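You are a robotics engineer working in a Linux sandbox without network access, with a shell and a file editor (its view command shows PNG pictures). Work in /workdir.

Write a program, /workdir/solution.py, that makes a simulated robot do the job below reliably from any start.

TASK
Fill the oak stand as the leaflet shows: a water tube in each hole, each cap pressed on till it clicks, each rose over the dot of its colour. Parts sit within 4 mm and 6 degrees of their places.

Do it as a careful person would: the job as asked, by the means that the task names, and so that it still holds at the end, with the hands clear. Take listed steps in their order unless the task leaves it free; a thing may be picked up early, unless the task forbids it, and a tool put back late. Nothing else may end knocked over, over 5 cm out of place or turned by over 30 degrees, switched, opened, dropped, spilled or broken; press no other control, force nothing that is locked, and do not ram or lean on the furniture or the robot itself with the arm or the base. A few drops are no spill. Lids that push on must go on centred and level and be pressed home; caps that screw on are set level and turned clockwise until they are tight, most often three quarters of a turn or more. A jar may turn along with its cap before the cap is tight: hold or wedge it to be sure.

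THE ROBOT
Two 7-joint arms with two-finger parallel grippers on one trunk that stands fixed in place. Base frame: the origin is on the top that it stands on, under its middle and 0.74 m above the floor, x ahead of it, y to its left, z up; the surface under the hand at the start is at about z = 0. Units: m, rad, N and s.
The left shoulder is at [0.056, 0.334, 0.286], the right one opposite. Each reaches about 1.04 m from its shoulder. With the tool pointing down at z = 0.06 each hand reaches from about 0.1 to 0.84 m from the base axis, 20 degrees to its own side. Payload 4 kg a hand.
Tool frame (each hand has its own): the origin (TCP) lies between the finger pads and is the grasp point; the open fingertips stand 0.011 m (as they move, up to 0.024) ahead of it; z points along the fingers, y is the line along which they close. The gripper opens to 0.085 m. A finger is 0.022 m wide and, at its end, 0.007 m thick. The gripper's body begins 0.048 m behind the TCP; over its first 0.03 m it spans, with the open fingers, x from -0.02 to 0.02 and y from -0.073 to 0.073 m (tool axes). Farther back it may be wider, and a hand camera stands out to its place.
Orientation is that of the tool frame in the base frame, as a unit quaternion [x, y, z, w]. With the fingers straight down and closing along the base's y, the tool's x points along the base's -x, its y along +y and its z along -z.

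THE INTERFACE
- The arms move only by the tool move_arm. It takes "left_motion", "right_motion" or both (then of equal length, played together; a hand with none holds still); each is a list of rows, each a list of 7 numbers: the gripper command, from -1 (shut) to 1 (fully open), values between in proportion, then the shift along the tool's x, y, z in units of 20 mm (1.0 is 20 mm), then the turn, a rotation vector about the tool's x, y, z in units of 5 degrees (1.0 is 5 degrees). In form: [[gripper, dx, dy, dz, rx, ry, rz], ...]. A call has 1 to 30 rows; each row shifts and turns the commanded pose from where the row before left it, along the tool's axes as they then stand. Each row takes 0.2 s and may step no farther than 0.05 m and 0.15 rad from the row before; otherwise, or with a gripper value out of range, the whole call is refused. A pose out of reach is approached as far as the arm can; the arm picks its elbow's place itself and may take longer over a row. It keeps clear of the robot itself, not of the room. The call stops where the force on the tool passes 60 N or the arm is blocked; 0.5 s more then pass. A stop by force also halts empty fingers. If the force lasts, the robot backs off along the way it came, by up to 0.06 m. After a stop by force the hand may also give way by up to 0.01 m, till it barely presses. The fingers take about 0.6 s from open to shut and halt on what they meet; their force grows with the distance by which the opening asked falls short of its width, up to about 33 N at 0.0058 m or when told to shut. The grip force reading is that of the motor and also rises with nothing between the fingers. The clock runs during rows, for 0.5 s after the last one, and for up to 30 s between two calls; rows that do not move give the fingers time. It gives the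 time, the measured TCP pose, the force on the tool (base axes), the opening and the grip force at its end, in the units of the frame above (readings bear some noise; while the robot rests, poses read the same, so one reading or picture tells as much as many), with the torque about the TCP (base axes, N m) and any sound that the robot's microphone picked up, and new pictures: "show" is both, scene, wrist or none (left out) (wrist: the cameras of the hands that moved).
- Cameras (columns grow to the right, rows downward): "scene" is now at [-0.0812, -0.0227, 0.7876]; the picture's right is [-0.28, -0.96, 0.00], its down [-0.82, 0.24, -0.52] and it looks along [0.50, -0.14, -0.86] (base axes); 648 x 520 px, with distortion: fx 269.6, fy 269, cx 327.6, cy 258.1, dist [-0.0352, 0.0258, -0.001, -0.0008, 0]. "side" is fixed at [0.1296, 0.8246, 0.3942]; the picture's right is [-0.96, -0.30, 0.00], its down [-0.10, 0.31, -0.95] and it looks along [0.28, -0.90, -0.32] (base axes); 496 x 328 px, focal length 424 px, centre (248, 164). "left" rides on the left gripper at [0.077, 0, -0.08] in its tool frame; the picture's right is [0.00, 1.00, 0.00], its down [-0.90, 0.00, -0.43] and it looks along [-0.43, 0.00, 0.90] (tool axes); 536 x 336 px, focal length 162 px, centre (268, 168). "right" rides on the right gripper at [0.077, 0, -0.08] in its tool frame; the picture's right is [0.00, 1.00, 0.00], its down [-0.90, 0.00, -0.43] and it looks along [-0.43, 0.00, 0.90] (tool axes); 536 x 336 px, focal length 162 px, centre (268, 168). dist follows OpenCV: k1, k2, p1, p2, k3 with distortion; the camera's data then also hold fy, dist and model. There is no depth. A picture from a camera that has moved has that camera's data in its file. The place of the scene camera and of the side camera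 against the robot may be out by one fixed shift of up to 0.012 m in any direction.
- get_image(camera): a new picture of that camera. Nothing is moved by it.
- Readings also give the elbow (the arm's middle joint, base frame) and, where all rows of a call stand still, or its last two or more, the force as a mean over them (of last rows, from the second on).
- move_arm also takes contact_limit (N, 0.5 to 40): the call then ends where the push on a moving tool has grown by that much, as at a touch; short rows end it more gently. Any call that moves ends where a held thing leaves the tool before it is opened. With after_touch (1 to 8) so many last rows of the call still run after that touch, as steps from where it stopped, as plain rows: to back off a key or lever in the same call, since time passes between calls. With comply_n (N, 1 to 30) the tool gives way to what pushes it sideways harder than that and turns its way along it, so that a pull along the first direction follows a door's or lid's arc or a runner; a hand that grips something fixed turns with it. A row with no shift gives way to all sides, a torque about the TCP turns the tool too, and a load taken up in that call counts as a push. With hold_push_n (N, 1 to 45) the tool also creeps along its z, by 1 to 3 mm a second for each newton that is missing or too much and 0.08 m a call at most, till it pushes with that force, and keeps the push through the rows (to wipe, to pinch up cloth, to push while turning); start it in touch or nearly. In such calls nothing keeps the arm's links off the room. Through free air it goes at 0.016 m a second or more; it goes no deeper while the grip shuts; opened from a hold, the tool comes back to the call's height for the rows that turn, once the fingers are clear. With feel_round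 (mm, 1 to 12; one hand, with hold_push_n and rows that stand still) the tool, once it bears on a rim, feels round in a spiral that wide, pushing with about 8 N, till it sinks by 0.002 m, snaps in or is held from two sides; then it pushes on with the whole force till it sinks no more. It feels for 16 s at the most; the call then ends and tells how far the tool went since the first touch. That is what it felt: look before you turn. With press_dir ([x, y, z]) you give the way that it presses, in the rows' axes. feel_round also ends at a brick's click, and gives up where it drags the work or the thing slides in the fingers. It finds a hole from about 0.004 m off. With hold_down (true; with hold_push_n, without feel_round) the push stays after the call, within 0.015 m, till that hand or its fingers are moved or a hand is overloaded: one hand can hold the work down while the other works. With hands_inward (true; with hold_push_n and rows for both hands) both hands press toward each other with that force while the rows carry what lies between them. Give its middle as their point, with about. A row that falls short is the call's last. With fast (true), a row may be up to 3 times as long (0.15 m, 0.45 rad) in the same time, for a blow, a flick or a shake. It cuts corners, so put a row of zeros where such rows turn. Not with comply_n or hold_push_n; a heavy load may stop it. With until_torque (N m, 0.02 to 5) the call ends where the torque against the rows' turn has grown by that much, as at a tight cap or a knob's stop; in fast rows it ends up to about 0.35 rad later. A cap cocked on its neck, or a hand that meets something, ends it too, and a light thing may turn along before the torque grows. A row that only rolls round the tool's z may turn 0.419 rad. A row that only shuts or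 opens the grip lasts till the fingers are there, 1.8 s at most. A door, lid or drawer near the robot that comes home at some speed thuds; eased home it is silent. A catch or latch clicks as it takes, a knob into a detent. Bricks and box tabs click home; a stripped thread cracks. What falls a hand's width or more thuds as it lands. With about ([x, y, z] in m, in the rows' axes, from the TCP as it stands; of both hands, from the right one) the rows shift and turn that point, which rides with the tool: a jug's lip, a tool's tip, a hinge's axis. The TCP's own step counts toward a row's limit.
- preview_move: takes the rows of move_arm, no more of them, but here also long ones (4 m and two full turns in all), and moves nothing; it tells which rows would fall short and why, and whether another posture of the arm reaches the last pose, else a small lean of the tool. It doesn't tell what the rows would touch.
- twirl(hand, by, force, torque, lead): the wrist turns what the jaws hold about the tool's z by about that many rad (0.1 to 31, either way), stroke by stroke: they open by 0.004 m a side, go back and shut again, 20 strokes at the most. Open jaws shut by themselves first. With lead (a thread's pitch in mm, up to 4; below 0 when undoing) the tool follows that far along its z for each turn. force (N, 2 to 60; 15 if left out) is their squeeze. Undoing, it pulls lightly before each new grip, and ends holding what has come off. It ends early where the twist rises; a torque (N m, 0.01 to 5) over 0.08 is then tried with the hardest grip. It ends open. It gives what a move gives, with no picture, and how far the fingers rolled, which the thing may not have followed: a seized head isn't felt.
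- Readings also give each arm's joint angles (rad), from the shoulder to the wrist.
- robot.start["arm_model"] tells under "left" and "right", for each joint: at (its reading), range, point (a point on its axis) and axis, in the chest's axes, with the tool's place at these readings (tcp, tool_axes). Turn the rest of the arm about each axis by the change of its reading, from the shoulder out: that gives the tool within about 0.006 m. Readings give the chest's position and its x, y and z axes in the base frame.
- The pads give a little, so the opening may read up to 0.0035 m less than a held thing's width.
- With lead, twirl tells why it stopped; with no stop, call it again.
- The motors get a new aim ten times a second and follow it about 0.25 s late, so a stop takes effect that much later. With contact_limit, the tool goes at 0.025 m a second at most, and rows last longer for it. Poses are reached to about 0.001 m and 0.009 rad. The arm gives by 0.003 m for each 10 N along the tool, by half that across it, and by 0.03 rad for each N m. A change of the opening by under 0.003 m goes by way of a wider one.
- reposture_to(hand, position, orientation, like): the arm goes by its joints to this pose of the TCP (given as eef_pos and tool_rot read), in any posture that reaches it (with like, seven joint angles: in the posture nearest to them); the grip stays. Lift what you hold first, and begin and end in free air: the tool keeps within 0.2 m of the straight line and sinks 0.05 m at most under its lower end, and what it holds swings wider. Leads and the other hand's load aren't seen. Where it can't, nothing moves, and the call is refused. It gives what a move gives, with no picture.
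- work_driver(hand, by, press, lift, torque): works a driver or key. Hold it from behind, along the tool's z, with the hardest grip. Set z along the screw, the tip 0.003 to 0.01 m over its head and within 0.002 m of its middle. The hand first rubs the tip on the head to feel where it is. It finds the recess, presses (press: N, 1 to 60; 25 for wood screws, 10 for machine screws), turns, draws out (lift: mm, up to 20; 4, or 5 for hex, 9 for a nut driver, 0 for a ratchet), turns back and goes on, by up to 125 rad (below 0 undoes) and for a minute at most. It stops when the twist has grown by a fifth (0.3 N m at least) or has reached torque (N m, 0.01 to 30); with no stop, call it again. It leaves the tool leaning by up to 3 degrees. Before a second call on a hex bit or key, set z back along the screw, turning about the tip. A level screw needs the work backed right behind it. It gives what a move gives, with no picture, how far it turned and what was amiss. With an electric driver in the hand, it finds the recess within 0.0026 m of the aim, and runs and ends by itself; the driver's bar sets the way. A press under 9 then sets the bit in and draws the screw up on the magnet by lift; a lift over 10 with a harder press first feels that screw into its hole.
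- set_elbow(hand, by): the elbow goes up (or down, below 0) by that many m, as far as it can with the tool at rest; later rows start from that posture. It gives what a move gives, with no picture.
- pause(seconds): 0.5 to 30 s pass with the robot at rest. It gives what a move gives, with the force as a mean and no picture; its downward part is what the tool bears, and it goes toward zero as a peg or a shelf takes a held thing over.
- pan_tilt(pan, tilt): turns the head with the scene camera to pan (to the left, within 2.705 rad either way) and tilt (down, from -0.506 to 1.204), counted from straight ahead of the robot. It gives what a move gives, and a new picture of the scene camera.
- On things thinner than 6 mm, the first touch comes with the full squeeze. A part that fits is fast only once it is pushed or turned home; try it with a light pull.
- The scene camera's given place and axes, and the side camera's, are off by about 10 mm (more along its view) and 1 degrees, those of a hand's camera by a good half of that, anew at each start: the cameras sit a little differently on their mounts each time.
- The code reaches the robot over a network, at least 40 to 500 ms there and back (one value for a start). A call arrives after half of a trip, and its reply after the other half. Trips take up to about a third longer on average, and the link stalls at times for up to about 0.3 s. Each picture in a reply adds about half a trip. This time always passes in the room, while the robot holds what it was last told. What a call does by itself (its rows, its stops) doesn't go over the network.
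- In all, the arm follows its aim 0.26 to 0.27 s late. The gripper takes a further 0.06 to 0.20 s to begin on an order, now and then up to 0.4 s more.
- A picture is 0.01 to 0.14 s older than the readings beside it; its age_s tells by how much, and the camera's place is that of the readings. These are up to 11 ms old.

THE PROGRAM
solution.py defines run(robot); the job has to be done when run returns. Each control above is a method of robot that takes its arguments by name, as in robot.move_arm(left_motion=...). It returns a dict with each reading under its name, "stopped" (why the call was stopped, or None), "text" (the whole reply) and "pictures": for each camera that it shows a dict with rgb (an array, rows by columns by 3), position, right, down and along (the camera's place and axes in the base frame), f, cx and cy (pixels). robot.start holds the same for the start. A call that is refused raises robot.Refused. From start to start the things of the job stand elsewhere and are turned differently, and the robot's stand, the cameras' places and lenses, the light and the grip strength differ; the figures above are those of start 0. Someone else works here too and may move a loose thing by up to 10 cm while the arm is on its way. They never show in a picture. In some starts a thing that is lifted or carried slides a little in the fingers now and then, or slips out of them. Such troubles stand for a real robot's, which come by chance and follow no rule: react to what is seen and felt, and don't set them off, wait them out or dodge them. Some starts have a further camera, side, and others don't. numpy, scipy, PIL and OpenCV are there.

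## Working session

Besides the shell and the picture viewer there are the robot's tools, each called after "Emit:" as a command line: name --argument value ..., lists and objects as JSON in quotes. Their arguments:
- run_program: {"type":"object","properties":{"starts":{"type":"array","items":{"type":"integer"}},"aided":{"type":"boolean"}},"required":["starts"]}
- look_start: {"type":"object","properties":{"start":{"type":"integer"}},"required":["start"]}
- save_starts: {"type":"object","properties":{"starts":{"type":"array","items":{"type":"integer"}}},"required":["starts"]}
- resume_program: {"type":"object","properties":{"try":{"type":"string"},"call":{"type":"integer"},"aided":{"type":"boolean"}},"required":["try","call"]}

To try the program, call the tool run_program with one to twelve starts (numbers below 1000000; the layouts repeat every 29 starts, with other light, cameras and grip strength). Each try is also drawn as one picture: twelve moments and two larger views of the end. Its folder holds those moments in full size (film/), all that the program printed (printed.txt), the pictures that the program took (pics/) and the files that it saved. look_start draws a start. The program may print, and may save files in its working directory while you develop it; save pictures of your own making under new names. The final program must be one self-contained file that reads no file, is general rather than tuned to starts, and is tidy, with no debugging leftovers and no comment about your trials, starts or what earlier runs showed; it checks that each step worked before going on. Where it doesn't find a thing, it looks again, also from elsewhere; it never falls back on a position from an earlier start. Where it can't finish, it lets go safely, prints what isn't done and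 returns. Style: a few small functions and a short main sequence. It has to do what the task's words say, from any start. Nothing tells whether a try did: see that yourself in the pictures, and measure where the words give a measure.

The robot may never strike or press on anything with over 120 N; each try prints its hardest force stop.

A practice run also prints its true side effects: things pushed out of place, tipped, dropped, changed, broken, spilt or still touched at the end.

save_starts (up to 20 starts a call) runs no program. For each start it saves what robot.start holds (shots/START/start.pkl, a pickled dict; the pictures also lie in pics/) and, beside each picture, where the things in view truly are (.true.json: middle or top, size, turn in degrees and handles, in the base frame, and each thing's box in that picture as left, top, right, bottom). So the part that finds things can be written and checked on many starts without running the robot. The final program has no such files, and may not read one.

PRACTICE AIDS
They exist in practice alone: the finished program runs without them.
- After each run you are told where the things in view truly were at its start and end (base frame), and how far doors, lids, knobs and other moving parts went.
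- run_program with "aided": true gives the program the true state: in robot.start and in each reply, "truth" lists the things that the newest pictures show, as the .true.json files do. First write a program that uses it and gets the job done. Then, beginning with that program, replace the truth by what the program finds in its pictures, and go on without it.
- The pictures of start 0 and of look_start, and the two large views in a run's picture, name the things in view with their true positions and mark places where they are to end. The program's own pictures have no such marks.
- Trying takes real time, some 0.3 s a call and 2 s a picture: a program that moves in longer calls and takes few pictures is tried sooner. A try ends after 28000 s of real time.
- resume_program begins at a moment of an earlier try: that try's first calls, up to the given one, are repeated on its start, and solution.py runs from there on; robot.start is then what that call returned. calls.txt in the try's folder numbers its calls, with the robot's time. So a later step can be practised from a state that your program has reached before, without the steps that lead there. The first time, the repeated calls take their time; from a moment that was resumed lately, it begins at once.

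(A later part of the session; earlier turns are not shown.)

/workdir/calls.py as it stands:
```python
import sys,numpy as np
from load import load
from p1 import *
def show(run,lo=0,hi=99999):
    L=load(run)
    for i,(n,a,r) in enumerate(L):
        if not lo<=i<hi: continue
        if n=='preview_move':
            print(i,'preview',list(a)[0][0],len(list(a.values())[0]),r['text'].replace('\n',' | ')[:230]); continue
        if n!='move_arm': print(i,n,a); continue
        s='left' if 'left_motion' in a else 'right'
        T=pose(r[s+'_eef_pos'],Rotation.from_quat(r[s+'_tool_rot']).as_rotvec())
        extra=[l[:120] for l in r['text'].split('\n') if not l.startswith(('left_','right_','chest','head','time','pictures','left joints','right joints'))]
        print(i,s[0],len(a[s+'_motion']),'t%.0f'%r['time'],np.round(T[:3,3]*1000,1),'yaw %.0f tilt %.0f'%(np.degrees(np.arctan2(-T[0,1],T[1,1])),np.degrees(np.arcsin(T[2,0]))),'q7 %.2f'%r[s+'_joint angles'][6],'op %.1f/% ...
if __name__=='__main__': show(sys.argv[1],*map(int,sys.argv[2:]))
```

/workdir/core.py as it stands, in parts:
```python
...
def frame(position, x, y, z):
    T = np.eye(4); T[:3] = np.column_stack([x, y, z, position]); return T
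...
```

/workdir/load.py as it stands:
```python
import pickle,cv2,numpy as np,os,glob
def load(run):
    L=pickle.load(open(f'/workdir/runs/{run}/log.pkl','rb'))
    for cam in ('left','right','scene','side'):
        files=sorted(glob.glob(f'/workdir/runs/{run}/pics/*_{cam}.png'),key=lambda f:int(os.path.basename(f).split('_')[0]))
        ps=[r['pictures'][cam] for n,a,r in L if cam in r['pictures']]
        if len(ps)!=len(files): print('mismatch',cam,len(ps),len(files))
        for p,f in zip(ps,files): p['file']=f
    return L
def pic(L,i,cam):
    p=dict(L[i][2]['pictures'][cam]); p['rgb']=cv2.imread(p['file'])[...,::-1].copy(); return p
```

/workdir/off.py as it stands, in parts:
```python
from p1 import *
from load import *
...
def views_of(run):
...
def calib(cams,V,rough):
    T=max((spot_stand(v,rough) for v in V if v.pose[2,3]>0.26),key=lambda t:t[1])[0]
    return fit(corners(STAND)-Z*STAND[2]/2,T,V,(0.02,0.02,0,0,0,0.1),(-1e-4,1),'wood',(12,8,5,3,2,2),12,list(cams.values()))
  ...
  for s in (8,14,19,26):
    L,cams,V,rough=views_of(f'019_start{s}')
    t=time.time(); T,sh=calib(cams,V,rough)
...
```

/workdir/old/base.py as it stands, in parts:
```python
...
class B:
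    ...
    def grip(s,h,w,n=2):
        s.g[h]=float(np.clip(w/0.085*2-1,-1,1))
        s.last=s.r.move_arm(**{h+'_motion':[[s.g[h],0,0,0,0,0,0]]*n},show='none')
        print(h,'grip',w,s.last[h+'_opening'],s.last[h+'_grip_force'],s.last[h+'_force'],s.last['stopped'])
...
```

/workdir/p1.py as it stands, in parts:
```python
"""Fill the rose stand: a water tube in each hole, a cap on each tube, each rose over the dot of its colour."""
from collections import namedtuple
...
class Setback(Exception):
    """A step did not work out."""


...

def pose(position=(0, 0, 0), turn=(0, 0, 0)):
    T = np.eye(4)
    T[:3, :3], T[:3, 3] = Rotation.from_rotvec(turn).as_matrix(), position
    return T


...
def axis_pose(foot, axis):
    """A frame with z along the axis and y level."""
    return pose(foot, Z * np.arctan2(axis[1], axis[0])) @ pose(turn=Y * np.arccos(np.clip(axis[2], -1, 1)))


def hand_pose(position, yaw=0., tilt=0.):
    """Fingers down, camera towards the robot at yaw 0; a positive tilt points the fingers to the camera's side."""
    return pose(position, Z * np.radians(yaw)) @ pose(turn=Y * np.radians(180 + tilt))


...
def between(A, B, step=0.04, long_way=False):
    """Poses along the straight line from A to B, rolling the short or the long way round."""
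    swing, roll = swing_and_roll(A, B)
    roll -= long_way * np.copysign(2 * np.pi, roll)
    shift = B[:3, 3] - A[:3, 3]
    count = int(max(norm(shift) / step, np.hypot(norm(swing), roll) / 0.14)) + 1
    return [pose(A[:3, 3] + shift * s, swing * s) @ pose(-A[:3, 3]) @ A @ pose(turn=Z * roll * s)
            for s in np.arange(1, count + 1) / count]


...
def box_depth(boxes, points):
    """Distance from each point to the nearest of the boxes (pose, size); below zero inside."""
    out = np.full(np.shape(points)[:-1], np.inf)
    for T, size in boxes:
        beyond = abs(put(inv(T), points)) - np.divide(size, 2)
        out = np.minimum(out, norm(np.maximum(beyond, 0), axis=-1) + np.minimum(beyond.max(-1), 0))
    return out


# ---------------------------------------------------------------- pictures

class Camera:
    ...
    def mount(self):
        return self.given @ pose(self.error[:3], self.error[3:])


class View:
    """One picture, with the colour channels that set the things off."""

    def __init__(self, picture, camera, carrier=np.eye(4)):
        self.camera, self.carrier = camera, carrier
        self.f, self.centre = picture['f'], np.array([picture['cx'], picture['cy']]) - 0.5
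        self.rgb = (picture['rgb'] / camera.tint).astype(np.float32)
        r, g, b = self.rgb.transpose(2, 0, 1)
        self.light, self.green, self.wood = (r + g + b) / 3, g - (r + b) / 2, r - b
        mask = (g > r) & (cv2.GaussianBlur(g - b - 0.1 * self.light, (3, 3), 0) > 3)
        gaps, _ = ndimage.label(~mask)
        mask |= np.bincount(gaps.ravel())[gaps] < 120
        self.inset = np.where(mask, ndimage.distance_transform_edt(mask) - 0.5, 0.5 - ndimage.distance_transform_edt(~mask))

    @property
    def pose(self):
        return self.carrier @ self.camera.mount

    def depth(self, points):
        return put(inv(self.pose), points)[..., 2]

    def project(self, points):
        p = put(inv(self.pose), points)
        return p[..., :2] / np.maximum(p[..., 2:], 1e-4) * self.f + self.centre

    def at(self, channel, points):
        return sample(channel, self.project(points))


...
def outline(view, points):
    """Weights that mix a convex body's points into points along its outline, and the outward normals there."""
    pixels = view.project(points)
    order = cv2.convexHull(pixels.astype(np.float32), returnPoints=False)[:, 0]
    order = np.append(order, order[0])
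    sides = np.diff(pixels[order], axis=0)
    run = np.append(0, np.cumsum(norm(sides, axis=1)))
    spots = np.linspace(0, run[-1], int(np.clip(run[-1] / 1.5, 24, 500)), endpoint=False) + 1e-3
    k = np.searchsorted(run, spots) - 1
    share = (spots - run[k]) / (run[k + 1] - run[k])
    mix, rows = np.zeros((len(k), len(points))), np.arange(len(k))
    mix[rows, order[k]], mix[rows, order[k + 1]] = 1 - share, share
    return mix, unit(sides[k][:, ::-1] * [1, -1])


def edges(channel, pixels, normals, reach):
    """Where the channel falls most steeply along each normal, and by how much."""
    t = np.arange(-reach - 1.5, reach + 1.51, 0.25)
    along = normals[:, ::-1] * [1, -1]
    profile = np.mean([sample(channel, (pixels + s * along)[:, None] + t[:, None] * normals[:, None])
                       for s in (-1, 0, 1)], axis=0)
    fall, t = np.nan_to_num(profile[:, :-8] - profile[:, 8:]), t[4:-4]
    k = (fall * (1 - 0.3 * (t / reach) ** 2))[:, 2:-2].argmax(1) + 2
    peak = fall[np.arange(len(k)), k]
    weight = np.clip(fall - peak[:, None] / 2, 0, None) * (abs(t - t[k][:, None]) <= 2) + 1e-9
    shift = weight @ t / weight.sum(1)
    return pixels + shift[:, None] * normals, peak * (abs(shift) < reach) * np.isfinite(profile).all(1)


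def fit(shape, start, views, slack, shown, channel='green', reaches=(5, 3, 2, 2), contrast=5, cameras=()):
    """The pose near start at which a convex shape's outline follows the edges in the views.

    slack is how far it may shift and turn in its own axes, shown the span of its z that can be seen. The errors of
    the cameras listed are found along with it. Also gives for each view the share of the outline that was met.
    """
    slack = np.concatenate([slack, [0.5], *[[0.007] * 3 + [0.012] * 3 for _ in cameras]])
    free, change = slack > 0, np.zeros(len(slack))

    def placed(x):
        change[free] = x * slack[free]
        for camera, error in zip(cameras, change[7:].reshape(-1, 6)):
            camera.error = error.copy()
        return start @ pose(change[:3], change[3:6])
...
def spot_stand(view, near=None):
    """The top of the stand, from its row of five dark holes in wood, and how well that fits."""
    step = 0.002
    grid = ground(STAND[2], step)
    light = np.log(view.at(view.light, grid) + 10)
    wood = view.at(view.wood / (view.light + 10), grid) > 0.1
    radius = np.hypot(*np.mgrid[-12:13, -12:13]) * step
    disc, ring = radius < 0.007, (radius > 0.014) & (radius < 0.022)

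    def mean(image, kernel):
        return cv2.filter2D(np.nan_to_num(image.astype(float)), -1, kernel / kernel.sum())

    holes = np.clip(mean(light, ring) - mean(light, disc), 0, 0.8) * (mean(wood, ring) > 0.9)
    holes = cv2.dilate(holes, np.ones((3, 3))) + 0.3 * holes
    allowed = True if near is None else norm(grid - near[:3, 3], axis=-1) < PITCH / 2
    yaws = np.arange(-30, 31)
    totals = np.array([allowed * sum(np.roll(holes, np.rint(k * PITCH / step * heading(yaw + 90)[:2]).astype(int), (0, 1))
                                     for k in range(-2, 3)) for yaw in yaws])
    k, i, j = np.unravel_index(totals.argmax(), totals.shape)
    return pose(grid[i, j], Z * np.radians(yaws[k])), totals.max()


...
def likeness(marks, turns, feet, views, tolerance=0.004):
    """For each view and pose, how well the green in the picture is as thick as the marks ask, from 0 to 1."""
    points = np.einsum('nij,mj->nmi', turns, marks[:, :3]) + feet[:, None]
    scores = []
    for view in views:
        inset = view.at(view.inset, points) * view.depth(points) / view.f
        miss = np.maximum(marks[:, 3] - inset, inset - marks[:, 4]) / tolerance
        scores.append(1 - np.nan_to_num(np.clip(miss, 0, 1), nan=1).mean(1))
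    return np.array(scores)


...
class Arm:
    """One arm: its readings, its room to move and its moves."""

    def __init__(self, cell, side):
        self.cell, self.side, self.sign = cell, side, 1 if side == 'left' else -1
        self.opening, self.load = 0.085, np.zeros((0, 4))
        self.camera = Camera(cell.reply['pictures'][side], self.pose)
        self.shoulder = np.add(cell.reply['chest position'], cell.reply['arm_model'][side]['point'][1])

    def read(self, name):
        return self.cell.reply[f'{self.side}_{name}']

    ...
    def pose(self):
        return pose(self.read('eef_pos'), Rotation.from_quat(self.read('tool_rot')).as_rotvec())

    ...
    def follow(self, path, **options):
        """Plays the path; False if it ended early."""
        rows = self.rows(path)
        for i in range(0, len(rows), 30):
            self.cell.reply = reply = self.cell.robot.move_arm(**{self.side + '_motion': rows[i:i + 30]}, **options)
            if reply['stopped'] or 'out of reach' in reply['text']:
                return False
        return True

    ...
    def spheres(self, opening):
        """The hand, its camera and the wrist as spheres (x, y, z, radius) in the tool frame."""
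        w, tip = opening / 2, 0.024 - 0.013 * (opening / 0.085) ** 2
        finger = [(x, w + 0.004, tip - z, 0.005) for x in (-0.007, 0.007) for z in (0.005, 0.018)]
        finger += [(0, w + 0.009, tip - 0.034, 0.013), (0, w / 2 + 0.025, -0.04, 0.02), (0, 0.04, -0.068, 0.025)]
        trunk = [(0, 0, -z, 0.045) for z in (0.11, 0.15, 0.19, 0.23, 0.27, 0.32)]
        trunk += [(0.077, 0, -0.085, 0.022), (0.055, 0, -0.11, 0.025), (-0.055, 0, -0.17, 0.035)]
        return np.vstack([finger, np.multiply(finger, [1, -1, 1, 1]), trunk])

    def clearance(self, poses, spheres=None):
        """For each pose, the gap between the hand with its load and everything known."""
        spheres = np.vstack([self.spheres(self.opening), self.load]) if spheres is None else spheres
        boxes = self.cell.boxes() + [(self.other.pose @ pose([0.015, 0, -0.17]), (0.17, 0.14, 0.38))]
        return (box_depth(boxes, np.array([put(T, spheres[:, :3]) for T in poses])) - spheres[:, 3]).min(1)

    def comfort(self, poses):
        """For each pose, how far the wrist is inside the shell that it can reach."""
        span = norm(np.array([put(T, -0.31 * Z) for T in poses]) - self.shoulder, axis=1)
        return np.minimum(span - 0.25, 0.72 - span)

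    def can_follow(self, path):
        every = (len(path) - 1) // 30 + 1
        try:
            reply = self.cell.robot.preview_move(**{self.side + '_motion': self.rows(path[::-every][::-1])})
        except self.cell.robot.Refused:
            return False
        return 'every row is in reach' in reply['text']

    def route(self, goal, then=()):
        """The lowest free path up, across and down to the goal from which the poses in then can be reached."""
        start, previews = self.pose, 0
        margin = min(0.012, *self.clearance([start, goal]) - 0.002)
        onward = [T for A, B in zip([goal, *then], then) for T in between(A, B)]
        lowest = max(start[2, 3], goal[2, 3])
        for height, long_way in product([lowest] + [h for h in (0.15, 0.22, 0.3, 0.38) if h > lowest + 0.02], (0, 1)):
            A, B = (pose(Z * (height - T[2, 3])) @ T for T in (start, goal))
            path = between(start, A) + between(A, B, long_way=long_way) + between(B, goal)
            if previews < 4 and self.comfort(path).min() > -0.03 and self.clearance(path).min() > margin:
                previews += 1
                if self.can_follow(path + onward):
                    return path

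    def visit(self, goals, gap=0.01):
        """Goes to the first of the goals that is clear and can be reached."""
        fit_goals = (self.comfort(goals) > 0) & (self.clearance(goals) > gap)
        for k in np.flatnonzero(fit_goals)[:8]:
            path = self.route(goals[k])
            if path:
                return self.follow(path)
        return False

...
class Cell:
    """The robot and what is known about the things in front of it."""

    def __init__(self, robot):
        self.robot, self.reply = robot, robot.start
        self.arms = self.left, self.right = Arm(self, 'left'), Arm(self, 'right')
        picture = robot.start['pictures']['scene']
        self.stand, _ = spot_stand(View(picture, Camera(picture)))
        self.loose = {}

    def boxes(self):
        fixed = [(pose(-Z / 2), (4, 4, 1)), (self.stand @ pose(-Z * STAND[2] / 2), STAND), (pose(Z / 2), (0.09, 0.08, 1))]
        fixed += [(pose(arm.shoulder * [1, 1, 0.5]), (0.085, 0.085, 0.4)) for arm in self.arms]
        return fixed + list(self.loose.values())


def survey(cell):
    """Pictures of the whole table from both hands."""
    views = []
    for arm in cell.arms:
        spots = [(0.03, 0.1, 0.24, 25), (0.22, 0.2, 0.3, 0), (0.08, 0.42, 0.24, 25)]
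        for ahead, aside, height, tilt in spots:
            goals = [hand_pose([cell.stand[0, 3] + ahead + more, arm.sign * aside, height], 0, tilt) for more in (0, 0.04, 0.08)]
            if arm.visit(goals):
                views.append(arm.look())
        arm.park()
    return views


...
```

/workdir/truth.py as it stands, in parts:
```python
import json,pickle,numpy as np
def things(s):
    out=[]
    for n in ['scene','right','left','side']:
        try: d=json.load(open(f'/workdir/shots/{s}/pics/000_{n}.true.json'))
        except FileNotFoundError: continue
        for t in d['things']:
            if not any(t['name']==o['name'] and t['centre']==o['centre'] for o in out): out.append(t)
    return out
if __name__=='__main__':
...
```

```bash
cd /workdir; cat > main.py <<'E'
"""Fill the rose stand: a water tube in each hole, a cap on each tube, each rose over the dot of its colour."""
from collections import namedtuple
from itertools import product

import cv2
import numpy as np
from scipy import ndimage
from scipy.optimize import least_squares
from scipy.spatial.transform import Rotation

X, Y, Z = np.eye(3)
inv, norm = np.linalg.inv, np.linalg.norm

STAND, PITCH, HOLE_DEPTH = np.array([0.06, 0.36, 0.052]), 0.072, 0.04
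FINGER_ROW = 195  # the open fingers fill a hand camera's picture from this row down
HOVER = 0.045  # a carried part is measured this far above where it enters

# A part's frame has its origin at the lower end and z along its axis.
# profile: (radius, z) of its outline; bulk: the same for all of it; marks: (x, y, z, least and most half width of
# the green there); lies: (height of the first mark, lean in degrees) of the ways it can lie; grip: z at which it is
# held; depth: from there back to the tool's origin; opening: of the fingers before; tilts: of the hand against the
# axis; seat: z over the hole's floor when in place; apart: angle between the two cameras that measure it in the hand.
Kind = namedtuple('Kind', 'name profile bulk marks lies grip depth opening tilts seat apart')
TUBE = Kind('tube', [(0.007, 0), (0.0085, 0.002), (0.0085, 0.08)], [(0.0085, 0), (0.0085, 0.08)],
            np.array([(0, 0, z, 0.006, 0.0105) for z in (0.055, 0.032, 0.04, 0.048, 0.063, 0.07, 0.077)]),
            [(0.06, 0), (0.0085, 90)], 0.07, 0.012, 0.04, (0, 15, -15, 30, -30, 45, 60), 0, 100)
CAP = Kind('cap', [(0.012, 0), (0.012, 0.012), (0.011, 0.013)], [(0.012, 0), (0.012, 0.013)],
           np.array([(0, 0, 0.0065, 0.008, 0.014)] * 3
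                    + [(0.028 * np.cos(a), 0.028 * np.sin(a), 0.0065, -1, -0.002) for a in np.arange(8) * np.pi / 4]),
           [(0.008, 0), (0.037, 0), (0.06, 0)], 0.0065, 0.016, 0.04, (0, 15, -15, 30, -30, 45, -45, 60), 0.071, 155)
ROSE = Kind('rose', [(0.0015, 0), (0.0027, 0.002), (0.0027, 0.1)], [(0.004, 0), (0.018, 0.11), (0.018, 0.19)],
            np.array([(0, 0, z, 0.0003, 0.0045) for z in (0.05, 0.004, 0.012, 0.025, 0.037, 0.062, 0.075, 0.087)]
                     + [(0, 0, 0.125, 0.001, 1), (0, 0, -0.008, -1, -0.003), (0, 0, 0.175, -1, -0.003)]),
            [(0.029, 93.5), (0.01, 84)], 0.168, 0.011, 0.052, (-90, -105, -75), 0.002, 90)
STEPS = (TUBE, CAP, ROSE)


class Setback(Exception):
    """A step did not work out."""


# ---------------------------------------------------------------- geometry

def unit(v):
    return v / norm(v, axis=-1, keepdims=True)


def pose(position=(0, 0, 0), turn=(0, 0, 0)):
    T = np.eye(4)
    T[:3, :3], T[:3, 3] = Rotation.from_rotvec(turn).as_matrix(), position
    return T


def turn_of(T):
    return Rotation.from_matrix(T[:3, :3]).as_rotvec()


def put(T, points):
    return np.asarray(points) @ T[:3, :3].T + T[:3, 3]


def heading(degrees):
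    return np.array([np.cos(np.radians(degrees)), np.sin(np.radians(degrees)), 0])


def bearing(v):
    return np.degrees(np.arctan2(v[1], v[0]))


def wrap(degrees):
    return (degrees + 180) % 360 - 180


def angle(a, b):
    return np.degrees(np.arccos(np.clip(unit(a) @ unit(b), -1, 1)))


def axis_pose(foot, axis):
    """A frame with z along the axis and y level."""
    return pose(foot, Z * np.radians(bearing(axis))) @ pose(turn=Y * np.radians(angle(axis, Z)))


def hand_pose(position, yaw=0., tilt=0.):
    """Fingers down, camera towards the robot at yaw 0; a positive tilt points the fingers to the camera's side."""
    return pose(position, Z * np.radians(yaw)) @ pose(turn=Y * np.radians(180 + tilt))


def swing_and_roll(A, B):
    """The turn that brings A's z onto B's, and the roll about z that is then left."""
    swing = Rotation.align_vectors([B[:3, 2]], [A[:3, 2]])[0].as_rotvec()
    return swing, turn_of(inv(pose(turn=swing) @ A) @ B)[2]


def aligned(part, target):
    """The part moved onto the target's origin and axis, with no roll."""
    return target @ pose(turn=-Z * swing_and_roll(part, target)[1])


def between(A, B, step=0.045, long_way=False):
    """Poses along the straight line from A to B, rolling the short or the long way round."""
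    swing, roll = swing_and_roll(A, B)
    roll -= long_way * np.copysign(2 * np.pi, roll)
    shift = B[:3, 3] - A[:3, 3]
    count = int(max(norm(shift) / step, np.hypot(norm(swing), roll) / 0.14)) + 1
    return [pose(A[:3, 3] + shift * s, swing * s) @ pose(-A[:3, 3]) @ A @ pose(turn=Z * roll * s)
            for s in np.arange(1, count + 1) / count]


def corners(size):
    return np.array(list(product((-0.5, 0.5), repeat=3))) * size


def lathe(profile):
    return np.array([radius * heading(a) + height * Z for radius, height in profile for a in range(0, 360, 10)])


def box_round(kind, part):
    radius, length = np.max(kind.bulk, axis=0)
    return part @ pose(Z * length / 2), (2 * radius, 2 * radius, length)


def box_distance(boxes, points):
    """Distance from each point to the nearest of the boxes (pose, size); below zero inside."""
    out = np.full(np.shape(points)[:-1], np.inf)
    for T, size in boxes:
        beyond = abs(put(inv(T), points)) - np.divide(size, 2)
        out = np.minimum(out, norm(np.maximum(beyond, 0), axis=-1) + np.minimum(beyond.max(-1), 0))
    return out


def ground(z, step):
    x, y = np.meshgrid(np.arange(-0.05, 0.8, step), np.arange(-0.7, 0.65, step), indexing='ij')
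    return np.dstack([x, y, np.full_like(x, z)])


# ---------------------------------------------------------------- pictures

class Camera:
    """A camera's place on its carrier, the error found in that and its colour cast."""

    def __init__(self, picture, carrier=np.eye(4)):
        axes = np.column_stack([picture['right'], picture['down'], picture['along']])
        self.given = self.mount = inv(carrier) @ pose(picture['position'], Rotation.from_matrix(axes).as_rotvec())
        flat = picture['rgb'].reshape(-1, 3).astype(float)
        grey = flat[(flat.min(1) > 50) & (flat.max(1) < 220) & (np.ptp(flat, axis=1) < 0.22 * flat.max(1))]
        self.tint = np.median(grey / grey.mean(1, keepdims=True), axis=0)


class View:
    """One picture, with the colour channels that set the things off."""

    def __init__(self, picture, camera, carrier=np.eye(4)):
        self.camera, self.carrier = camera, carrier
        self.f, self.centre = picture['f'], np.array([picture['cx'], picture['cy']]) - 0.5
        self.rgb = r, g, b = (picture['rgb'] / camera.tint).astype(np.float32).transpose(2, 0, 1)
        self.light, self.green, self.wood = (r + g + b) / 3, g - (r + b) / 2, r - b
        mask = (g > r) & (cv2.GaussianBlur(g - b - 0.1 * self.light, (3, 3), 0) > 3)
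        gaps, _ = ndimage.label(~mask)
        mask |= np.bincount(gaps.ravel())[gaps] < 120
        self.inset = ndimage.distance_transform_edt(mask) - ndimage.distance_transform_edt(~mask) + 0.5 - mask
        self.unclaimed = np.ones_like(self.light)

    @property
    def pose(self):
        return self.carrier @ self.camera.mount

    def depth(self, points):
        return put(inv(self.pose), points)[..., 2]

    def project(self, points):
        p = put(inv(self.pose), points)
        return p[..., :2] / np.maximum(p[..., 2:], 1e-3) * self.f + self.centre

    def at(self, channel, points):
        return sample(channel, self.project(points))

    def claim(self, points):
        """Marks the pixels of a convex body as accounted for."""
        cv2.fillConvexPoly(self.unclaimed, cv2.convexHull(np.rint(self.project(points)).astype(np.int32)), 0)

    def colour(self, points):
        return np.median([self.at(channel, points) for channel in self.rgb], axis=1)


def sample(channel, pixels):
    return ndimage.map_coordinates(channel, np.moveaxis(pixels[..., ::-1], -1, 0), order=1, cval=np.nan)


def hue(colour):
    """A colour's direction away from grey; short for a pale one."""
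    chroma = colour / colour.sum() - 1 / 3
    return chroma / max(norm(chroma), 0.12)


def outline(view, points):
    """Weights that mix a convex body's points into points along its outline, and the outward normals there."""
    pixels = view.project(points)
    order = cv2.convexHull(pixels.astype(np.float32), returnPoints=False)[:, 0]
    order = np.append(order, order[0])
    sides = np.diff(pixels[order], axis=0)
    run = np.append(0, np.cumsum(norm(sides, axis=1)))
    spots = np.linspace(0, run[-1], int(np.clip(run[-1] / 1.5, 24, 500)), endpoint=False) + 1e-3
    k = np.searchsorted(run, spots) - 1
    share = (spots - run[k]) / (run[k + 1] - run[k])
    mix, rows = np.zeros((len(k), len(points))), np.arange(len(k))
    mix[rows, order[k]], mix[rows, order[k + 1]] = 1 - share, share
    return mix, unit(sides[k][:, ::-1] * [1, -1])


def edges(channel, pixels, normals, reach):
    """Where the channel falls most steeply along each normal, and by how much."""
    t = np.arange(-reach - 1.5, reach + 1.51, 0.25)
    along = normals[:, ::-1] * [1, -1]
    profile = np.mean([sample(channel, (pixels + s * along)[:, None] + t[:, None] * normals[:, None])
                       for s in (-1, 0, 1)], axis=0)
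    fall, t = np.nan_to_num(profile[:, :-8] - profile[:, 8:]), t[4:-4]
    k = (fall * (1 - 0.3 * (t / reach) ** 2))[:, 2:-2].argmax(1) + 2
    peak = fall[np.arange(len(k)), k]
    weight = np.clip(fall - peak[:, None] / 2, 0, None) * (abs(t - t[k][:, None]) <= 2) + 1e-9
    shift = weight @ t / weight.sum(1)
    return pixels + shift[:, None] * normals, peak * (abs(shift) < reach) * np.isfinite(profile).all(1)


def fit(shape, start, views, slack, shown=(-1, 1), channel='green', reaches=(4, 3, 2, 2), contrast=4, cameras=()):
    """The pose near start at which a convex shape's outline follows the edges in the views.

    slack is how far it may shift and turn in its own axes, shown the span of its z that is not covered. The errors
    of the cameras listed are found along with it. Also gives for each view the share of the outline that was met.
    """
    slack = np.concatenate([slack, [0.3], *[[0.007] * 3 + [0.012] * 3 for _ in cameras]])
    free, change = slack > 0, np.zeros(len(slack))

    def placed(x):
        change[free] = x * slack[free]
        for camera, error in zip(cameras, change[7:].reshape(-1, 6)):
            camera.mount = camera.given @ pose(error[:3], error[3:])
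        return start @ pose(change[:3], change[3:6])

    def misses(x):
        T, swell = placed(x), change[6]
        return [((view.project(put(T, points)) - found) * normals).sum(1) + swell
                for view, points, normals, found, _ in seen]

    x = np.zeros(free.sum())
    for reach in reaches:
        T, seen = placed(x), []
        for view in views:
            mix, normals = outline(view, put(T, shape))
            points = mix @ shape
            found, fall = edges(getattr(view, channel), view.project(put(T, points)), normals, reach)
            wanted = (points[:, 2] > shown[0]) & (points[:, 2] < shown[1])
            good = wanted & (fall > contrast) & (view.depth(put(T, shape)).min() > 0.01)
            seen.append((view, points[good], normals[good], found[good], max(wanted.sum(), 1)))
        x = least_squares(lambda x: np.concatenate(misses(x) + [x / 2]), x, loss='cauchy', f_scale=reach / 5,
                          max_nfev=12).x
    return placed(x), np.array([np.sum(abs(miss) < 1) / item[-1] for miss, item in zip(misses(x), seen)])


def likeness(marks, turns, feet, views, tolerance=0.004):
    """For each view and pose, how well the green in the picture is as wide as the marks ask, from 0 to 1."""
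    points = np.einsum('nij,mj->nmi', turns, marks[:, :3]) + feet[:, None]
    scores = []
    for view in views:
        inset = view.at(view.inset, points) * view.depth(points) / view.f
        miss = np.maximum(marks[:, 3] - inset, inset - marks[:, 4]) / tolerance
        scores.append(1 - np.nan_to_num(np.clip(miss, 0, 1), nan=1).mean(1))
    return np.array(scores)


def search(marks, start, views, spread):
    """The pose within about spread (shift and turn in its own axes) of start that suits the marks best."""
    random, mean, width = np.random.default_rng(0), np.zeros(6), np.array(spread)
    for tolerance in (0.02, 0.012, 0.008, 0.006, 0.004, 0.004):
        x = mean + width * random.standard_normal((2000, 6))
        turns = start[:3, :3] @ Rotation.from_rotvec(x[:, 3:]).as_matrix()
        score = likeness(marks, turns, put(start, x[:, :3]), views, tolerance).mean(0)
        best = x[np.argsort(0.004 * norm(x / np.maximum(spread, 1e-6), axis=1) ** 2 - score)[:60]]
        mean, width = best.mean(0), 1.3 * best.std(0)
    return start @ pose(mean[:3], mean[3:])


def measure(kind, guess, views, slack, pivot, shown=(-1, 1)):
    """A part's pose, allowed slack about the point of its axis at pivot, and how well each view bears it out."""
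    marks = kind.marks[(kind.marks[:, 2] > shown[0]) & (kind.marks[:, 2] < shown[1])] - [0, 0, pivot, 0, 0]
    rough = search(marks, guess @ pose(Z * pivot), views, slack)
    found, shares = fit(lathe(kind.profile) - Z * pivot, rough, views, slack, np.subtract(shown, pivot))
    return found @ pose(-Z * pivot), shares


# ---------------------------------------------------------------- finding things

def spot_stand(view, near=None):
    """The top of the stand, from its row of five dark holes in wood, and how well that fits."""
    step, yaws = 0.002, np.arange(-30, 31)
    grid = ground(STAND[2], step)
    light = np.log(view.at(view.light, grid) + 10)
    radius = np.hypot(*np.mgrid[-12:13, -12:13]) * step
    disc, ring = radius < 0.007, (radius > 0.014) & (radius < 0.022)

    def mean(image, kernel):
        return cv2.filter2D(np.nan_to_num(image.astype(float)), -1, kernel / kernel.sum())

    holes = np.clip(mean(light, ring) - mean(light, disc), 0, 0.8) * (mean(woodiness(view, grid) > 0.1, ring) > 0.9)
    holes = cv2.dilate(holes, np.ones((3, 3))) + 0.3 * holes
    totals = np.array([sum(np.roll(holes, np.rint(k * PITCH / step * heading(yaw + 90)[:2]).astype(int), (0, 1))
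                           for k in range(-2, 3)) for yaw in yaws])
    if near is not None:
        totals *= norm(grid - near[:3, 3], axis=-1) < PITCH / 2
    k, i, j = np.unravel_index(totals.argmax(), totals.shape)
    return pose(grid[i, j], Z * np.radians(yaws[k])), totals.max()


def woodiness(view, grid):
    return np.clip(view.at(view.wood / (view.light + 10), grid), 0, 0.3)


def brightness(view, grid):
    light = np.log(view.at(view.light, grid) + 5)
    return np.clip(light - np.nanmedian(light[grid[..., 0] < 0.45]), -0.6, 0.6)


def darkness(view, grid):
    dark = np.clip(-brightness(view, grid), 0, 1) * (woodiness(view, grid) < 0.1)
    return np.where(view.at(view.inset, grid) > -1, np.nan, dark * (grid[..., 0] > 0.08))


def spot_box(views, feature, z, size, yaws, open_back=False):
    """The place of the rectangle at height z that stands out most from its border in a feature."""
    step = 0.004
    grid = ground(z, step)
    maps = np.array([np.where(view.project(grid)[..., 1] < FINGER_ROW, feature(view, grid), np.nan) for view in views])
    picture = np.nansum(maps, axis=0) / np.maximum(np.isfinite(maps).sum(0), 1)
    offsets = np.dstack(np.mgrid[-65:66, -65:66]) * step
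    scores = []
    for yaw in yaws:
        x, y = offsets @ heading(yaw)[:2], offsets @ heading(yaw + 90)[:2]
        over_x, over_y = abs(x) - size[0] / 2, abs(y) - size[1] / 2
        inside = (over_x < 0) & (over_y < 0)
        borders = [(over_y < 0) & (over_x > 0) & (over_x < 0.02) & ~(open_back & (x > 0)),
                   (over_x < 0) & (over_y > 0) & (over_y < 0.04)]
        scores.append(cv2.filter2D(picture, -1, inside / inside.sum() - sum(b / b.sum() for b in borders) / 2))
    k, i, j = np.unravel_index(np.argmax(scores), np.shape(scores))
    return pose(grid[i, j] * [1, 1, 0], Z * np.radians(yaws[k]))


def spot_furniture(views):
    """Boxes round the tube block, the stem rest and the leaflet, which leans back from its lower edge."""
    block = spot_box(views, darkness, 0.03, (0.1, 0.15), range(-90, 90, 5))
    rest = spot_box(views, woodiness, 0.006, (0.175, 0.376), range(-90, 90, 3))
    edge = spot_box(views, brightness, 0, (0.02, 0.42), range(-30, 31, 2), True) @ pose(-X * 0.012)
    return [(block, (0.106, 0.156, 0.06)), (rest, (0.18, 0.38, 0.018)),
            (edge @ pose(turn=Y * np.radians(22)) @ pose([0.05, 0, 0.14]), (0.1, 0.43, 0.3))]


def spot_parts(kind, views, count):
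    """Rough poses of up to so many parts of a kind, the likeliest first; their pixels are claimed."""
    marks = kind.marks - [*kind.marks[0, :3], 0, 0]
    poses, scores = [], []
    for height, lean in kind.lies:
        cells = ground(height, 0.0025).reshape(-1, 3)
        cells = cells[likeness(marks[:1], np.eye(3)[None], cells, views).max(0) > 0.7]
        for yaw in range(0, 360, 4 if lean else 360):
            turn = pose(turn=Z * np.radians(yaw)) @ pose(turn=Y * np.radians(lean))
            score = likeness(marks, turn[None, :3, :3], cells, views)
            good = score.max(0) > 0.85
            poses += [(cell, turn) for cell in cells[good]]
            scores.append(np.clip(score[:, good] - 0.6, 0, 1) ** 2)
    cells, scores, parts = np.reshape([cell for cell, _ in poses], (-1, 3)), np.hstack(scores), []
    while poses and len(parts) < count:
        scores *= [view.at(view.unclaimed, cells) > 0.5 for view in views]
        totals = np.sort(scores, axis=0)[-4:].sum(0) * (scores.max(0) > 0.06)
        if totals.max() == 0:
            break
        cell, turn = poses[totals.argmax()]
        parts.append(pose(cell) @ turn @ pose(-kind.marks[0, :3]))
        claim(kind, parts[-1], views)
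        scores[:, norm((cells - cell)[:, :2], axis=1) < 0.016] = 0
    return parts


def claim(kind, part, views):
    for view in views:
        view.claim(put(part, lathe([(radius * 1.5, z) for radius, z in kind.bulk])))


def blossom_hue(rose, views):
    """The colour of a rose's head in the view where it is nearest and clear of the fingers."""
    head = put(rose, Z * 0.17 + corners(0.012))
    views = [view for view in views if np.isfinite(view.colour(head)).all()]
    best = min(views, default=None, key=lambda view: norm(view.pose[:3, 3] - head.mean(0))
               + (view.colour(head).max() < 80) + (view.project(head)[:, 1].max() > FINGER_ROW) / 4)
    return np.full(3, np.inf) if best is None else hue(best.colour(head))


def dot_hue(hole, views):
    """The colour of the dot on the stand's side under a hole, in the view where it stands out most."""
    dot = hole @ pose([-STAND[0] / 2, 0, 0.018])
    disc, strip = put(dot, corners([0, 0.008, 0.006])), put(dot, corners([0, 0.048, 0.006]))

    def clearness(view):
        height = norm(np.diff(view.project(put(dot, [-0.012 * Z, 0.012 * Z])), axis=0))
        facing = put(inv(dot), view.pose[:3, 3])[0] < 0
        return np.nan_to_num((view.colour(disc).max() - view.colour(strip).max()) * min(height, 6) * facing)

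    return hue(max(views, key=clearness).colour(disc))


# ---------------------------------------------------------------- arms

class Arm:
    """One arm: its readings, its room to move and its moves."""

    def __init__(self, cell, side):
        self.cell, self.side, self.sign = cell, side, 1 if side == 'left' else -1
        self.opening, self.load = 0.085, np.zeros((0, 4))
        self.camera = Camera(cell.reply['pictures'][side], self.pose)
        self.shoulder = np.add(cell.reply['chest position'], cell.reply['arm_model'][side]['point'][1])
        self.home = hand_pose([0.35, self.sign * 0.47, 0.35], 180)

    def read(self, name):
        return self.cell.reply[f'{self.side}_{name}']

    @property
    def pose(self):
        return pose(self.read('eef_pos'), Rotation.from_quat(self.read('tool_rot')).as_rotvec())

    @property
    def other(self):
        return self.cell.right if self.side == 'left' else self.cell.left

    def rows(self, path):
        steps = [inv(A) @ B for A, B in zip([self.pose] + path, path)]
        return [[self.opening / 0.0425 - 1, *(S[:3, 3] / 0.02).tolist(), *(np.degrees(turn_of(S)) / 5).tolist()]
                for S in steps]

    def follow(self, path, **options):
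        """Plays the path; False if it ended early."""
        rows = self.rows(path)
        for i in range(0, len(rows), 30):
            self.cell.reply = reply = self.cell.robot.move_arm(**{self.side + '_motion': rows[i:i + 30]}, **options)
            if reply['stopped'] or 'out of reach' in reply['text']:
                return False
        return True

    def go(self, goal, step=0.02, **options):
        return self.follow(between(self.pose, goal, step), **options)

    def shift(self, by, step=0.02, **options):
        return self.go(pose(by) @ self.pose, step, **options)

    def settle(self, point, target):
        """Corrects the tool's place until its point is on the target."""
        for _ in range(4):
            self.follow([self.pose])
            if norm(target - put(self.pose, point)) < 0.0006:
                break
            self.shift(target - put(self.pose, point))

    def set_opening(self, width):
        self.opening = float(width)
        self.follow([self.pose] * 2)

    def look(self):
        self.follow([self.pose], show='wrist')
        return View(self.cell.reply['pictures'][self.side], self.camera, self.pose)

    def clearance(self, poses, opening=None, alone=False):
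        """For each pose, the gap between the hand with its load and everything known."""
        spheres = np.vstack([hand_spheres(self.opening if opening is None else opening), self.load])
        boxes = self.cell.boxes() + [(self.other.pose @ pose([0.015, 0, -0.17]), (0.17, 0.14, 0.38))] * (not alone)
        return (box_distance(boxes, np.array([put(T, spheres[:, :3]) for T in poses])) - spheres[:, 3]).min(1)

    def comfort(self, poses):
        """For each pose, how far the wrist is inside the shell that it can reach."""
        span = norm(np.array([put(T, -0.31 * Z) for T in poses]) - self.shoulder, axis=1)
        return np.minimum(span - 0.25, 0.72 - span)

    def last_joint(self, goal):
        """About where the last joint would stand at the goal after rolling the short way, in degrees."""
        turned = [bearing(put(T, -0.31 * Z) - self.shoulder) for T in (self.pose, goal)]
        roll = np.degrees(swing_and_roll(self.pose, goal)[1]) + wrap(turned[1] - turned[0])
        return np.degrees(self.read('joint angles')[6]) + self.sign * roll

    def can_follow(self, path):
        every = (len(path) - 1) // 30 + 1
        try:
            reply = self.cell.robot.preview_move(**{self.side + '_motion': self.rows(path[::-every][::-1])})
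        except self.cell.robot.Refused:
            return False
        return 'every row is in reach' in reply['text']

    def route(self, goal, then=()):
        """The lowest free path up, across and down to the goal from which the poses in then can be reached."""
        start, previews, joint = self.pose, 0, abs(self.last_joint(goal))
        margin = min(0.012, *self.clearance([start, goal]) - 0.002)
        onward = [T for A, B in zip([goal, *then], then) for T in between(A, B)]
        lowest = max(start[2, 3], goal[2, 3])
        heights = [lowest] + [h for h in (0.15, 0.22, 0.3, 0.38) if h > lowest + 0.02]
        for height, long_way in product(heights, [joint > 180] + [joint <= 180] * int(abs(joint - 180) < 35)):
            A, B = (pose(Z * (height - T[2, 3])) @ T for T in (start, goal))
            path = between(start, A) + between(A, B, long_way=long_way) + between(B, goal)
            if previews < 3 and self.comfort(path).min() > -0.03 and self.clearance(path).min() > margin:
                previews += 1
                if self.can_follow(path + onward):
                    return path

    def visit(self, goals, gap=0.012):
        """Goes to the first of the goals that is clear and can be reached."""
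        for k in np.flatnonzero((self.comfort(goals) > 0) & (self.clearance(goals) > gap))[:8]:
            path = self.route(goals[k])
            if path:
                return self.follow(path)
        return False

    def park(self):
        """Takes the hand out of the way, high at its own side, and untwists the arm."""
        easy = np.array([-0.65, 0.2, -0.3, 1.65, 0.05, 1.3, 0.3])
        if norm(self.pose[:3, 3] - self.home[:3, 3]) > 0.01 and not self.visit([self.home]):
            self.shift(Z * max(self.home[2, 3] - self.pose[2, 3], 0), 0.04)
        if abs(self.read('joint angles') - easy).max() > 0.7:
            try:
                self.cell.reply = self.cell.robot.reposture_to(
                    hand=self.side, position=self.home[:3, 3].tolist(), like=easy.tolist(),
                    orientation=Rotation.from_matrix(self.home[:3, :3]).as_quat().tolist())
            except self.cell.robot.Refused:
                pass


def hand_spheres(opening):
    """The hand, its camera and the wrist as spheres (x, y, z, radius) in the tool frame."""
    w, tip = opening / 2, 0.024 - 0.013 * (opening / 0.085) ** 2
    finger = [(x, w + 0.004, tip - z, 0.005) for x in (-0.007, 0.007) for z in (0.005, 0.018)]
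    finger += [(0, w + 0.007, tip - 0.036, 0.012), (0, w / 2 + 0.025, -0.04, 0.02), (0, 0.04, -0.068, 0.025)]
    trunk = [(0, 0, -z, 0.045) for z in (0.11, 0.15, 0.19, 0.23, 0.27, 0.32)]
    trunk += [(0.077, 0, -0.085, 0.022), (0.055, 0, -0.11, 0.025), (-0.055, 0, -0.17, 0.035)]
    return np.vstack([finger, np.multiply(finger, [1, -1, 1, 1]), trunk])


# ---------------------------------------------------------------- the workplace

class Cell:
    """The robot and what is known about the things in front of it."""

    def __init__(self, robot):
        self.robot, self.reply = robot, robot.start
        self.arms = self.left, self.right = Arm(self, 'left'), Arm(self, 'right')
        picture = robot.start['pictures']['scene']
        self.stand, _ = spot_stand(View(picture, Camera(picture)))
        self.dots, self.furniture = [], []
        self.loose = []  # (kind, pose, hue) of the parts that lie about
        self.filled = [0] * 5  # how many of the steps are done at each hole

    def seat(self, kind, hole):
        """Where a part belongs; the holes count from the left."""
        return self.stand @ pose([0, (2 - hole) * PITCH, kind.seat - HOLE_DEPTH])

    def placed(self):
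        return [(kind, self.seat(kind, hole)) for hole, count in enumerate(self.filled) for kind in STEPS[:count]]

    def boxes(self):
        table, stand = (pose(-Z / 2), (4, 4, 1)), (self.stand @ pose(-Z * STAND[2] / 2), STAND)
        wall = (pose(self.stand[:3, 3] + X * 0.99), (1, 4, 4))
        robot = [(pose(Z / 2), (0.09, 0.08, 1)), (pose([0.02, 0, 0.11]), (0.1, 0.05, 0.06))]
        robot += [(pose(arm.shoulder * [1, 1, 0.5]), (0.085, 0.085, 0.4)) for arm in self.arms]
        parts = [box_round(*item[:2]) for item in self.placed() + self.loose]
        return [table, stand, wall] + robot + self.furniture + parts


def overviews(cell, closer=0.):
    """Pictures of the whole table from both hands."""
    views = []
    for arm in cell.arms:
        arm.other.park()
        for ahead, aside, height, yaw, tilt in ((0.14, 0.42, 0.25, 70, 20), (0.24, 0.22, 0.3, 25, 0), (0.03, 0.1, 0.24, 0, 25)):
            if arm.visit([hand_pose([cell.stand[0, 3] + ahead + more, arm.sign * (aside + closer), height],
                                    arm.sign * yaw, tilt) for more in (0, 0.04, 0.08)]):
                views.append(arm.look())
    return views


def stand_views(cell):
    """Pictures of the stand from all round, from both hands; the first ones show its dots."""
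    views = []
    for arm in cell.arms[::-1]:
        arm.other.park()
        for yaw, height, ahead, asides in ((0, 0.125, -0.03, (0.13, 0.1, 0.07)), (90, 0.13, 0, (0.04, -0.04, -0.1)),
                                           (180, 0.2, -0.02, (0.04, -0.04)), (180, 0.125, 0.02, (0.04, -0.04)),
                                           (270, 0.13, 0, (0.04, -0.04, -0.1))):
            if arm.visit([hand_pose([cell.stand[0, 3] + ahead, arm.sign * aside + (yaw > 0) * cell.stand[1, 3], height],
                                    arm.sign * yaw, tilt) for tilt in (0, -15, 15) for aside in asides]):
                views.append(arm.look())
    return views


def take_stock(cell, views):
    """Notes the furniture and the loose parts that the views show."""
    cell.furniture, cell.loose = spot_furniture(views), []
    for view in views:
        view.claim(put(cell.furniture[-1][0], corners([0, 0.42, 0.28]) - 0.05 * X + 0.012 * Z))
    for kind, part in cell.placed():
        claim(kind, part, views)
    for kind in (TUBE, ROSE, CAP):
        missing = sum(count <= STEPS.index(kind) for count in cell.filled)
        cell.loose += [(kind, part, blossom_hue(part, views) if kind is ROSE else None)
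                       for part in spot_parts(kind, views, missing)]


def get_bearings(cell):
    """Finds the stand, the errors of the hands' cameras, the dots' colours and the loose things."""
    wide = overviews(cell)
    views = wide + stand_views(cell)
    rough, _ = max((spot_stand(view, cell.stand) for view in wide), key=lambda found: found[1])
    cell.stand, shares = fit(corners(STAND) - Z * STAND[2] / 2, rough, views, (0.02, 0.02, 0, 0, 0, 0.1), (-1e-4, 1),
                             'wood', (12, 8, 5, 3, 2, 2), 12, [arm.camera for arm in cell.arms])
    if np.median(shares) < 0.5:
        raise Setback('the stand was not found')
    cell.dots = np.array([dot_hue(cell.seat(TUBE, hole), views) for hole in range(5)])
    take_stock(cell, wide)


# ---------------------------------------------------------------- picking up

def grip_pose(kind, part, roll, tilt):
    """The hand round the part, with the fingertips just above what it lies on."""
    hand = part @ hand_pose(Z * kind.grip, roll, tilt) @ pose(-Z * kind.depth)
    tips = put(hand, corners([0.022, kind.opening, 0]) + 0.023 * Z)[:, 2].min()
    return pose(Z * max(put(part, lathe(kind.bulk))[:, 2].min() + 0.003 - tips, 0)) @ hand


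def places(arm, kind, hole, hold):
    """(cost, pose over the hole, pose when seated) for each way round that the hand can set the part in."""
    seats = [arm.cell.seat(kind, hole) @ pose(turn=Z * np.radians(yaw)) @ inv(hold) for yaw in range(0, 360, 15)]
    rise = entry_height(kind) - kind.seat + HOVER
    overs = [pose(Z * rise) @ T for T in seats]
    gap = np.minimum(arm.clearance(seats, kind.opening, True), arm.clearance(overs, kind.opening, True))
    ease = np.minimum(arm.comfort(seats), arm.comfort(overs))
    wanted = heading(-45 if kind is ROSE else 180)
    options = [(angle((T @ arm.camera.mount)[:2, 3] - (T @ hold)[:2, 3], wanted[:2]) / 90
                + max(0.02 - gap[k], 0) * 100 + max(0.05 - ease[k], 0) * 30, overs[k], T)
               for k, T in enumerate(seats) if gap[k] > 0 and ease[k] > 0]
    return sorted(options, key=lambda option: option[0])


def grips(cell, kind, part, hole):
    """(arm, roll, tilt) for each way to take the part from which it can be set in, the best first."""
    options = []
    for arm, tilt in product(cell.arms, kind.tilts):
        onward = places(arm, kind, hole, inv(hand_pose(Z * kind.grip, 0, tilt) @ pose(-Z * kind.depth)))
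        hands = [grip_pose(kind, part, roll, tilt) for roll in range(0, 360, 15)]
        gap, ease = arm.clearance(hands, kind.opening, True), arm.comfort(hands)
        for k, hand in enumerate(hands):
            if onward and gap[k] > 0 and ease[k] > 0 and abs(hand[2, 1]) < 0.2 and hand[2, 2] < -0.45:
                twist = angle(hand[:2, 0], (hand[:3, 3] - arm.shoulder)[:2])
                cost = (angle(hand[:3, 2], -Z) / 20 + max(twist - 135, 0) / 30 + angle(hand[:3, 0], -X) / 300
                        + max(0.015 - box_gap(arm, kind, hand), 0) * 200 + max(0.05 - ease[k], 0) * 30)
                options.append((cost + onward[0][0], arm, 15 * k, tilt))
    return [option[1:] for option in sorted(options, key=lambda option: option[0])]


def box_gap(arm, kind, hand):
    """The gap between the hand and the things beside it, leaving out what the part lies on."""
    spheres = hand_spheres(kind.opening)
    lowest = (put(hand, spheres[:, :3])[:, 2] - spheres[:, 3]).min()
    boxes = [(T, size) for T, size in arm.cell.boxes() if put(T, corners(size))[:, 2].max() > lowest]
    return (box_distance(boxes, put(hand, spheres[:, :3])) - spheres[:, 3]).min()


def look_again(kind, part, views):
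    """The pose of a loose part from close views; a Setback if it is not there."""
    upright = part[2, 2] > 0.7
    slack = (0.005, 0.005, 0.002, 0, 0, 0) if upright else (0.004, 0.005, 0.008, 0.06, 0.04, 0)
    shown = (0.027 if upright and kind is TUBE else -1, 0.095)
    found, shares = measure(kind, part, views, slack, kind.marks[0, 2], shown)
    if shares[-1] < 0.45:
        raise Setback(f'the {kind.name} is not where it was seen')
    return found


def approach(cell, kind, part, hole):
    """Brings a hand over the part; gives the arm and the roll and tilt of its grip."""
    for arm, roll, tilt in grips(cell, kind, part, hole)[:20]:
        arm.other.park()
        hand = grip_pose(kind, part, roll, tilt)
        path = arm.route(pose(Z * 0.09) @ hand, [hand])
        if path and arm.follow(path):
            return arm, roll, tilt
    raise Setback(f'the {kind.name} cannot be reached')


def squeeze_gently(arm):
    """Closes in small steps until the fingers hold with a few newtons, which does not crush a rose."""
    width = arm.opening
    while width > 0.015:
        arm.set_opening(width + 0.004)
        arm.set_opening(width - 0.0026)
        width = arm.read('opening')
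        if arm.read('grip_force') > 3 and width - arm.opening > 0.0018:
            return


def holding(arm, kind):
    least = 0.015 if kind is ROSE else 2 * kind.bulk[0][0] - 0.005
    return arm.read('opening') > least and arm.read('grip_force') > 1.5


def pick(cell, kind, part, hole):
    """Takes up the part; gives the arm and the part's pose in its hand."""
    arm, roll, tilt = approach(cell, kind, part, hole)
    views = [arm.look()]
    part = look_again(kind, part, views)
    arm.opening = kind.opening
    arm.go(pose(Z * 0.035) @ grip_pose(kind, part, roll, tilt))
    part = look_again(kind, part, views + [arm.look()])
    hand = grip_pose(kind, part, roll, tilt)
    arm.go(pose(Z * 0.03) @ hand)
    if not arm.shift(Z * (hand[2, 3] - arm.pose[2, 3]), 0.005, contact_limit=4):
        blocked = arm.pose[2, 3] - hand[2, 3] > 0.005
        arm.shift(Z * (0.05 if blocked else 0.003))
        if blocked:
            raise Setback(f'the fingers met something beside the {kind.name}')
    squeeze_gently(arm) if kind is ROSE else arm.set_opening(0)
    hold = inv(arm.pose) @ part
    hold[1, 3] -= put(hold, Z * kind.grip)[1]
    caught = holding(arm, kind)
    if not caught:
        arm.set_opening(kind.opening)
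    arm.opening = arm.opening
    arm.shift(Z * 0.06, 0.012)
    if not (caught and holding(arm, kind)):
        raise Setback(f'the {kind.name} did not come up')
    return arm, hold


# ---------------------------------------------------------------- setting in

def entry_height(kind):
    """How high over the hole's floor the opening is that takes the part."""
    return {'tube': HOLE_DEPTH, 'cap': 0.08, 'rose': 0.084}[kind.name]


def load_spheres(kind, hold):
    radius, z = np.transpose(kind.bulk)
    stations = np.linspace(radius[0], z[-1] - min(radius[-1], z[-1] / 2), 9)
    return np.column_stack([put(hold, stations[:, None] * Z), np.interp(stations, z, radius)])


def watch(arm, kind, point):
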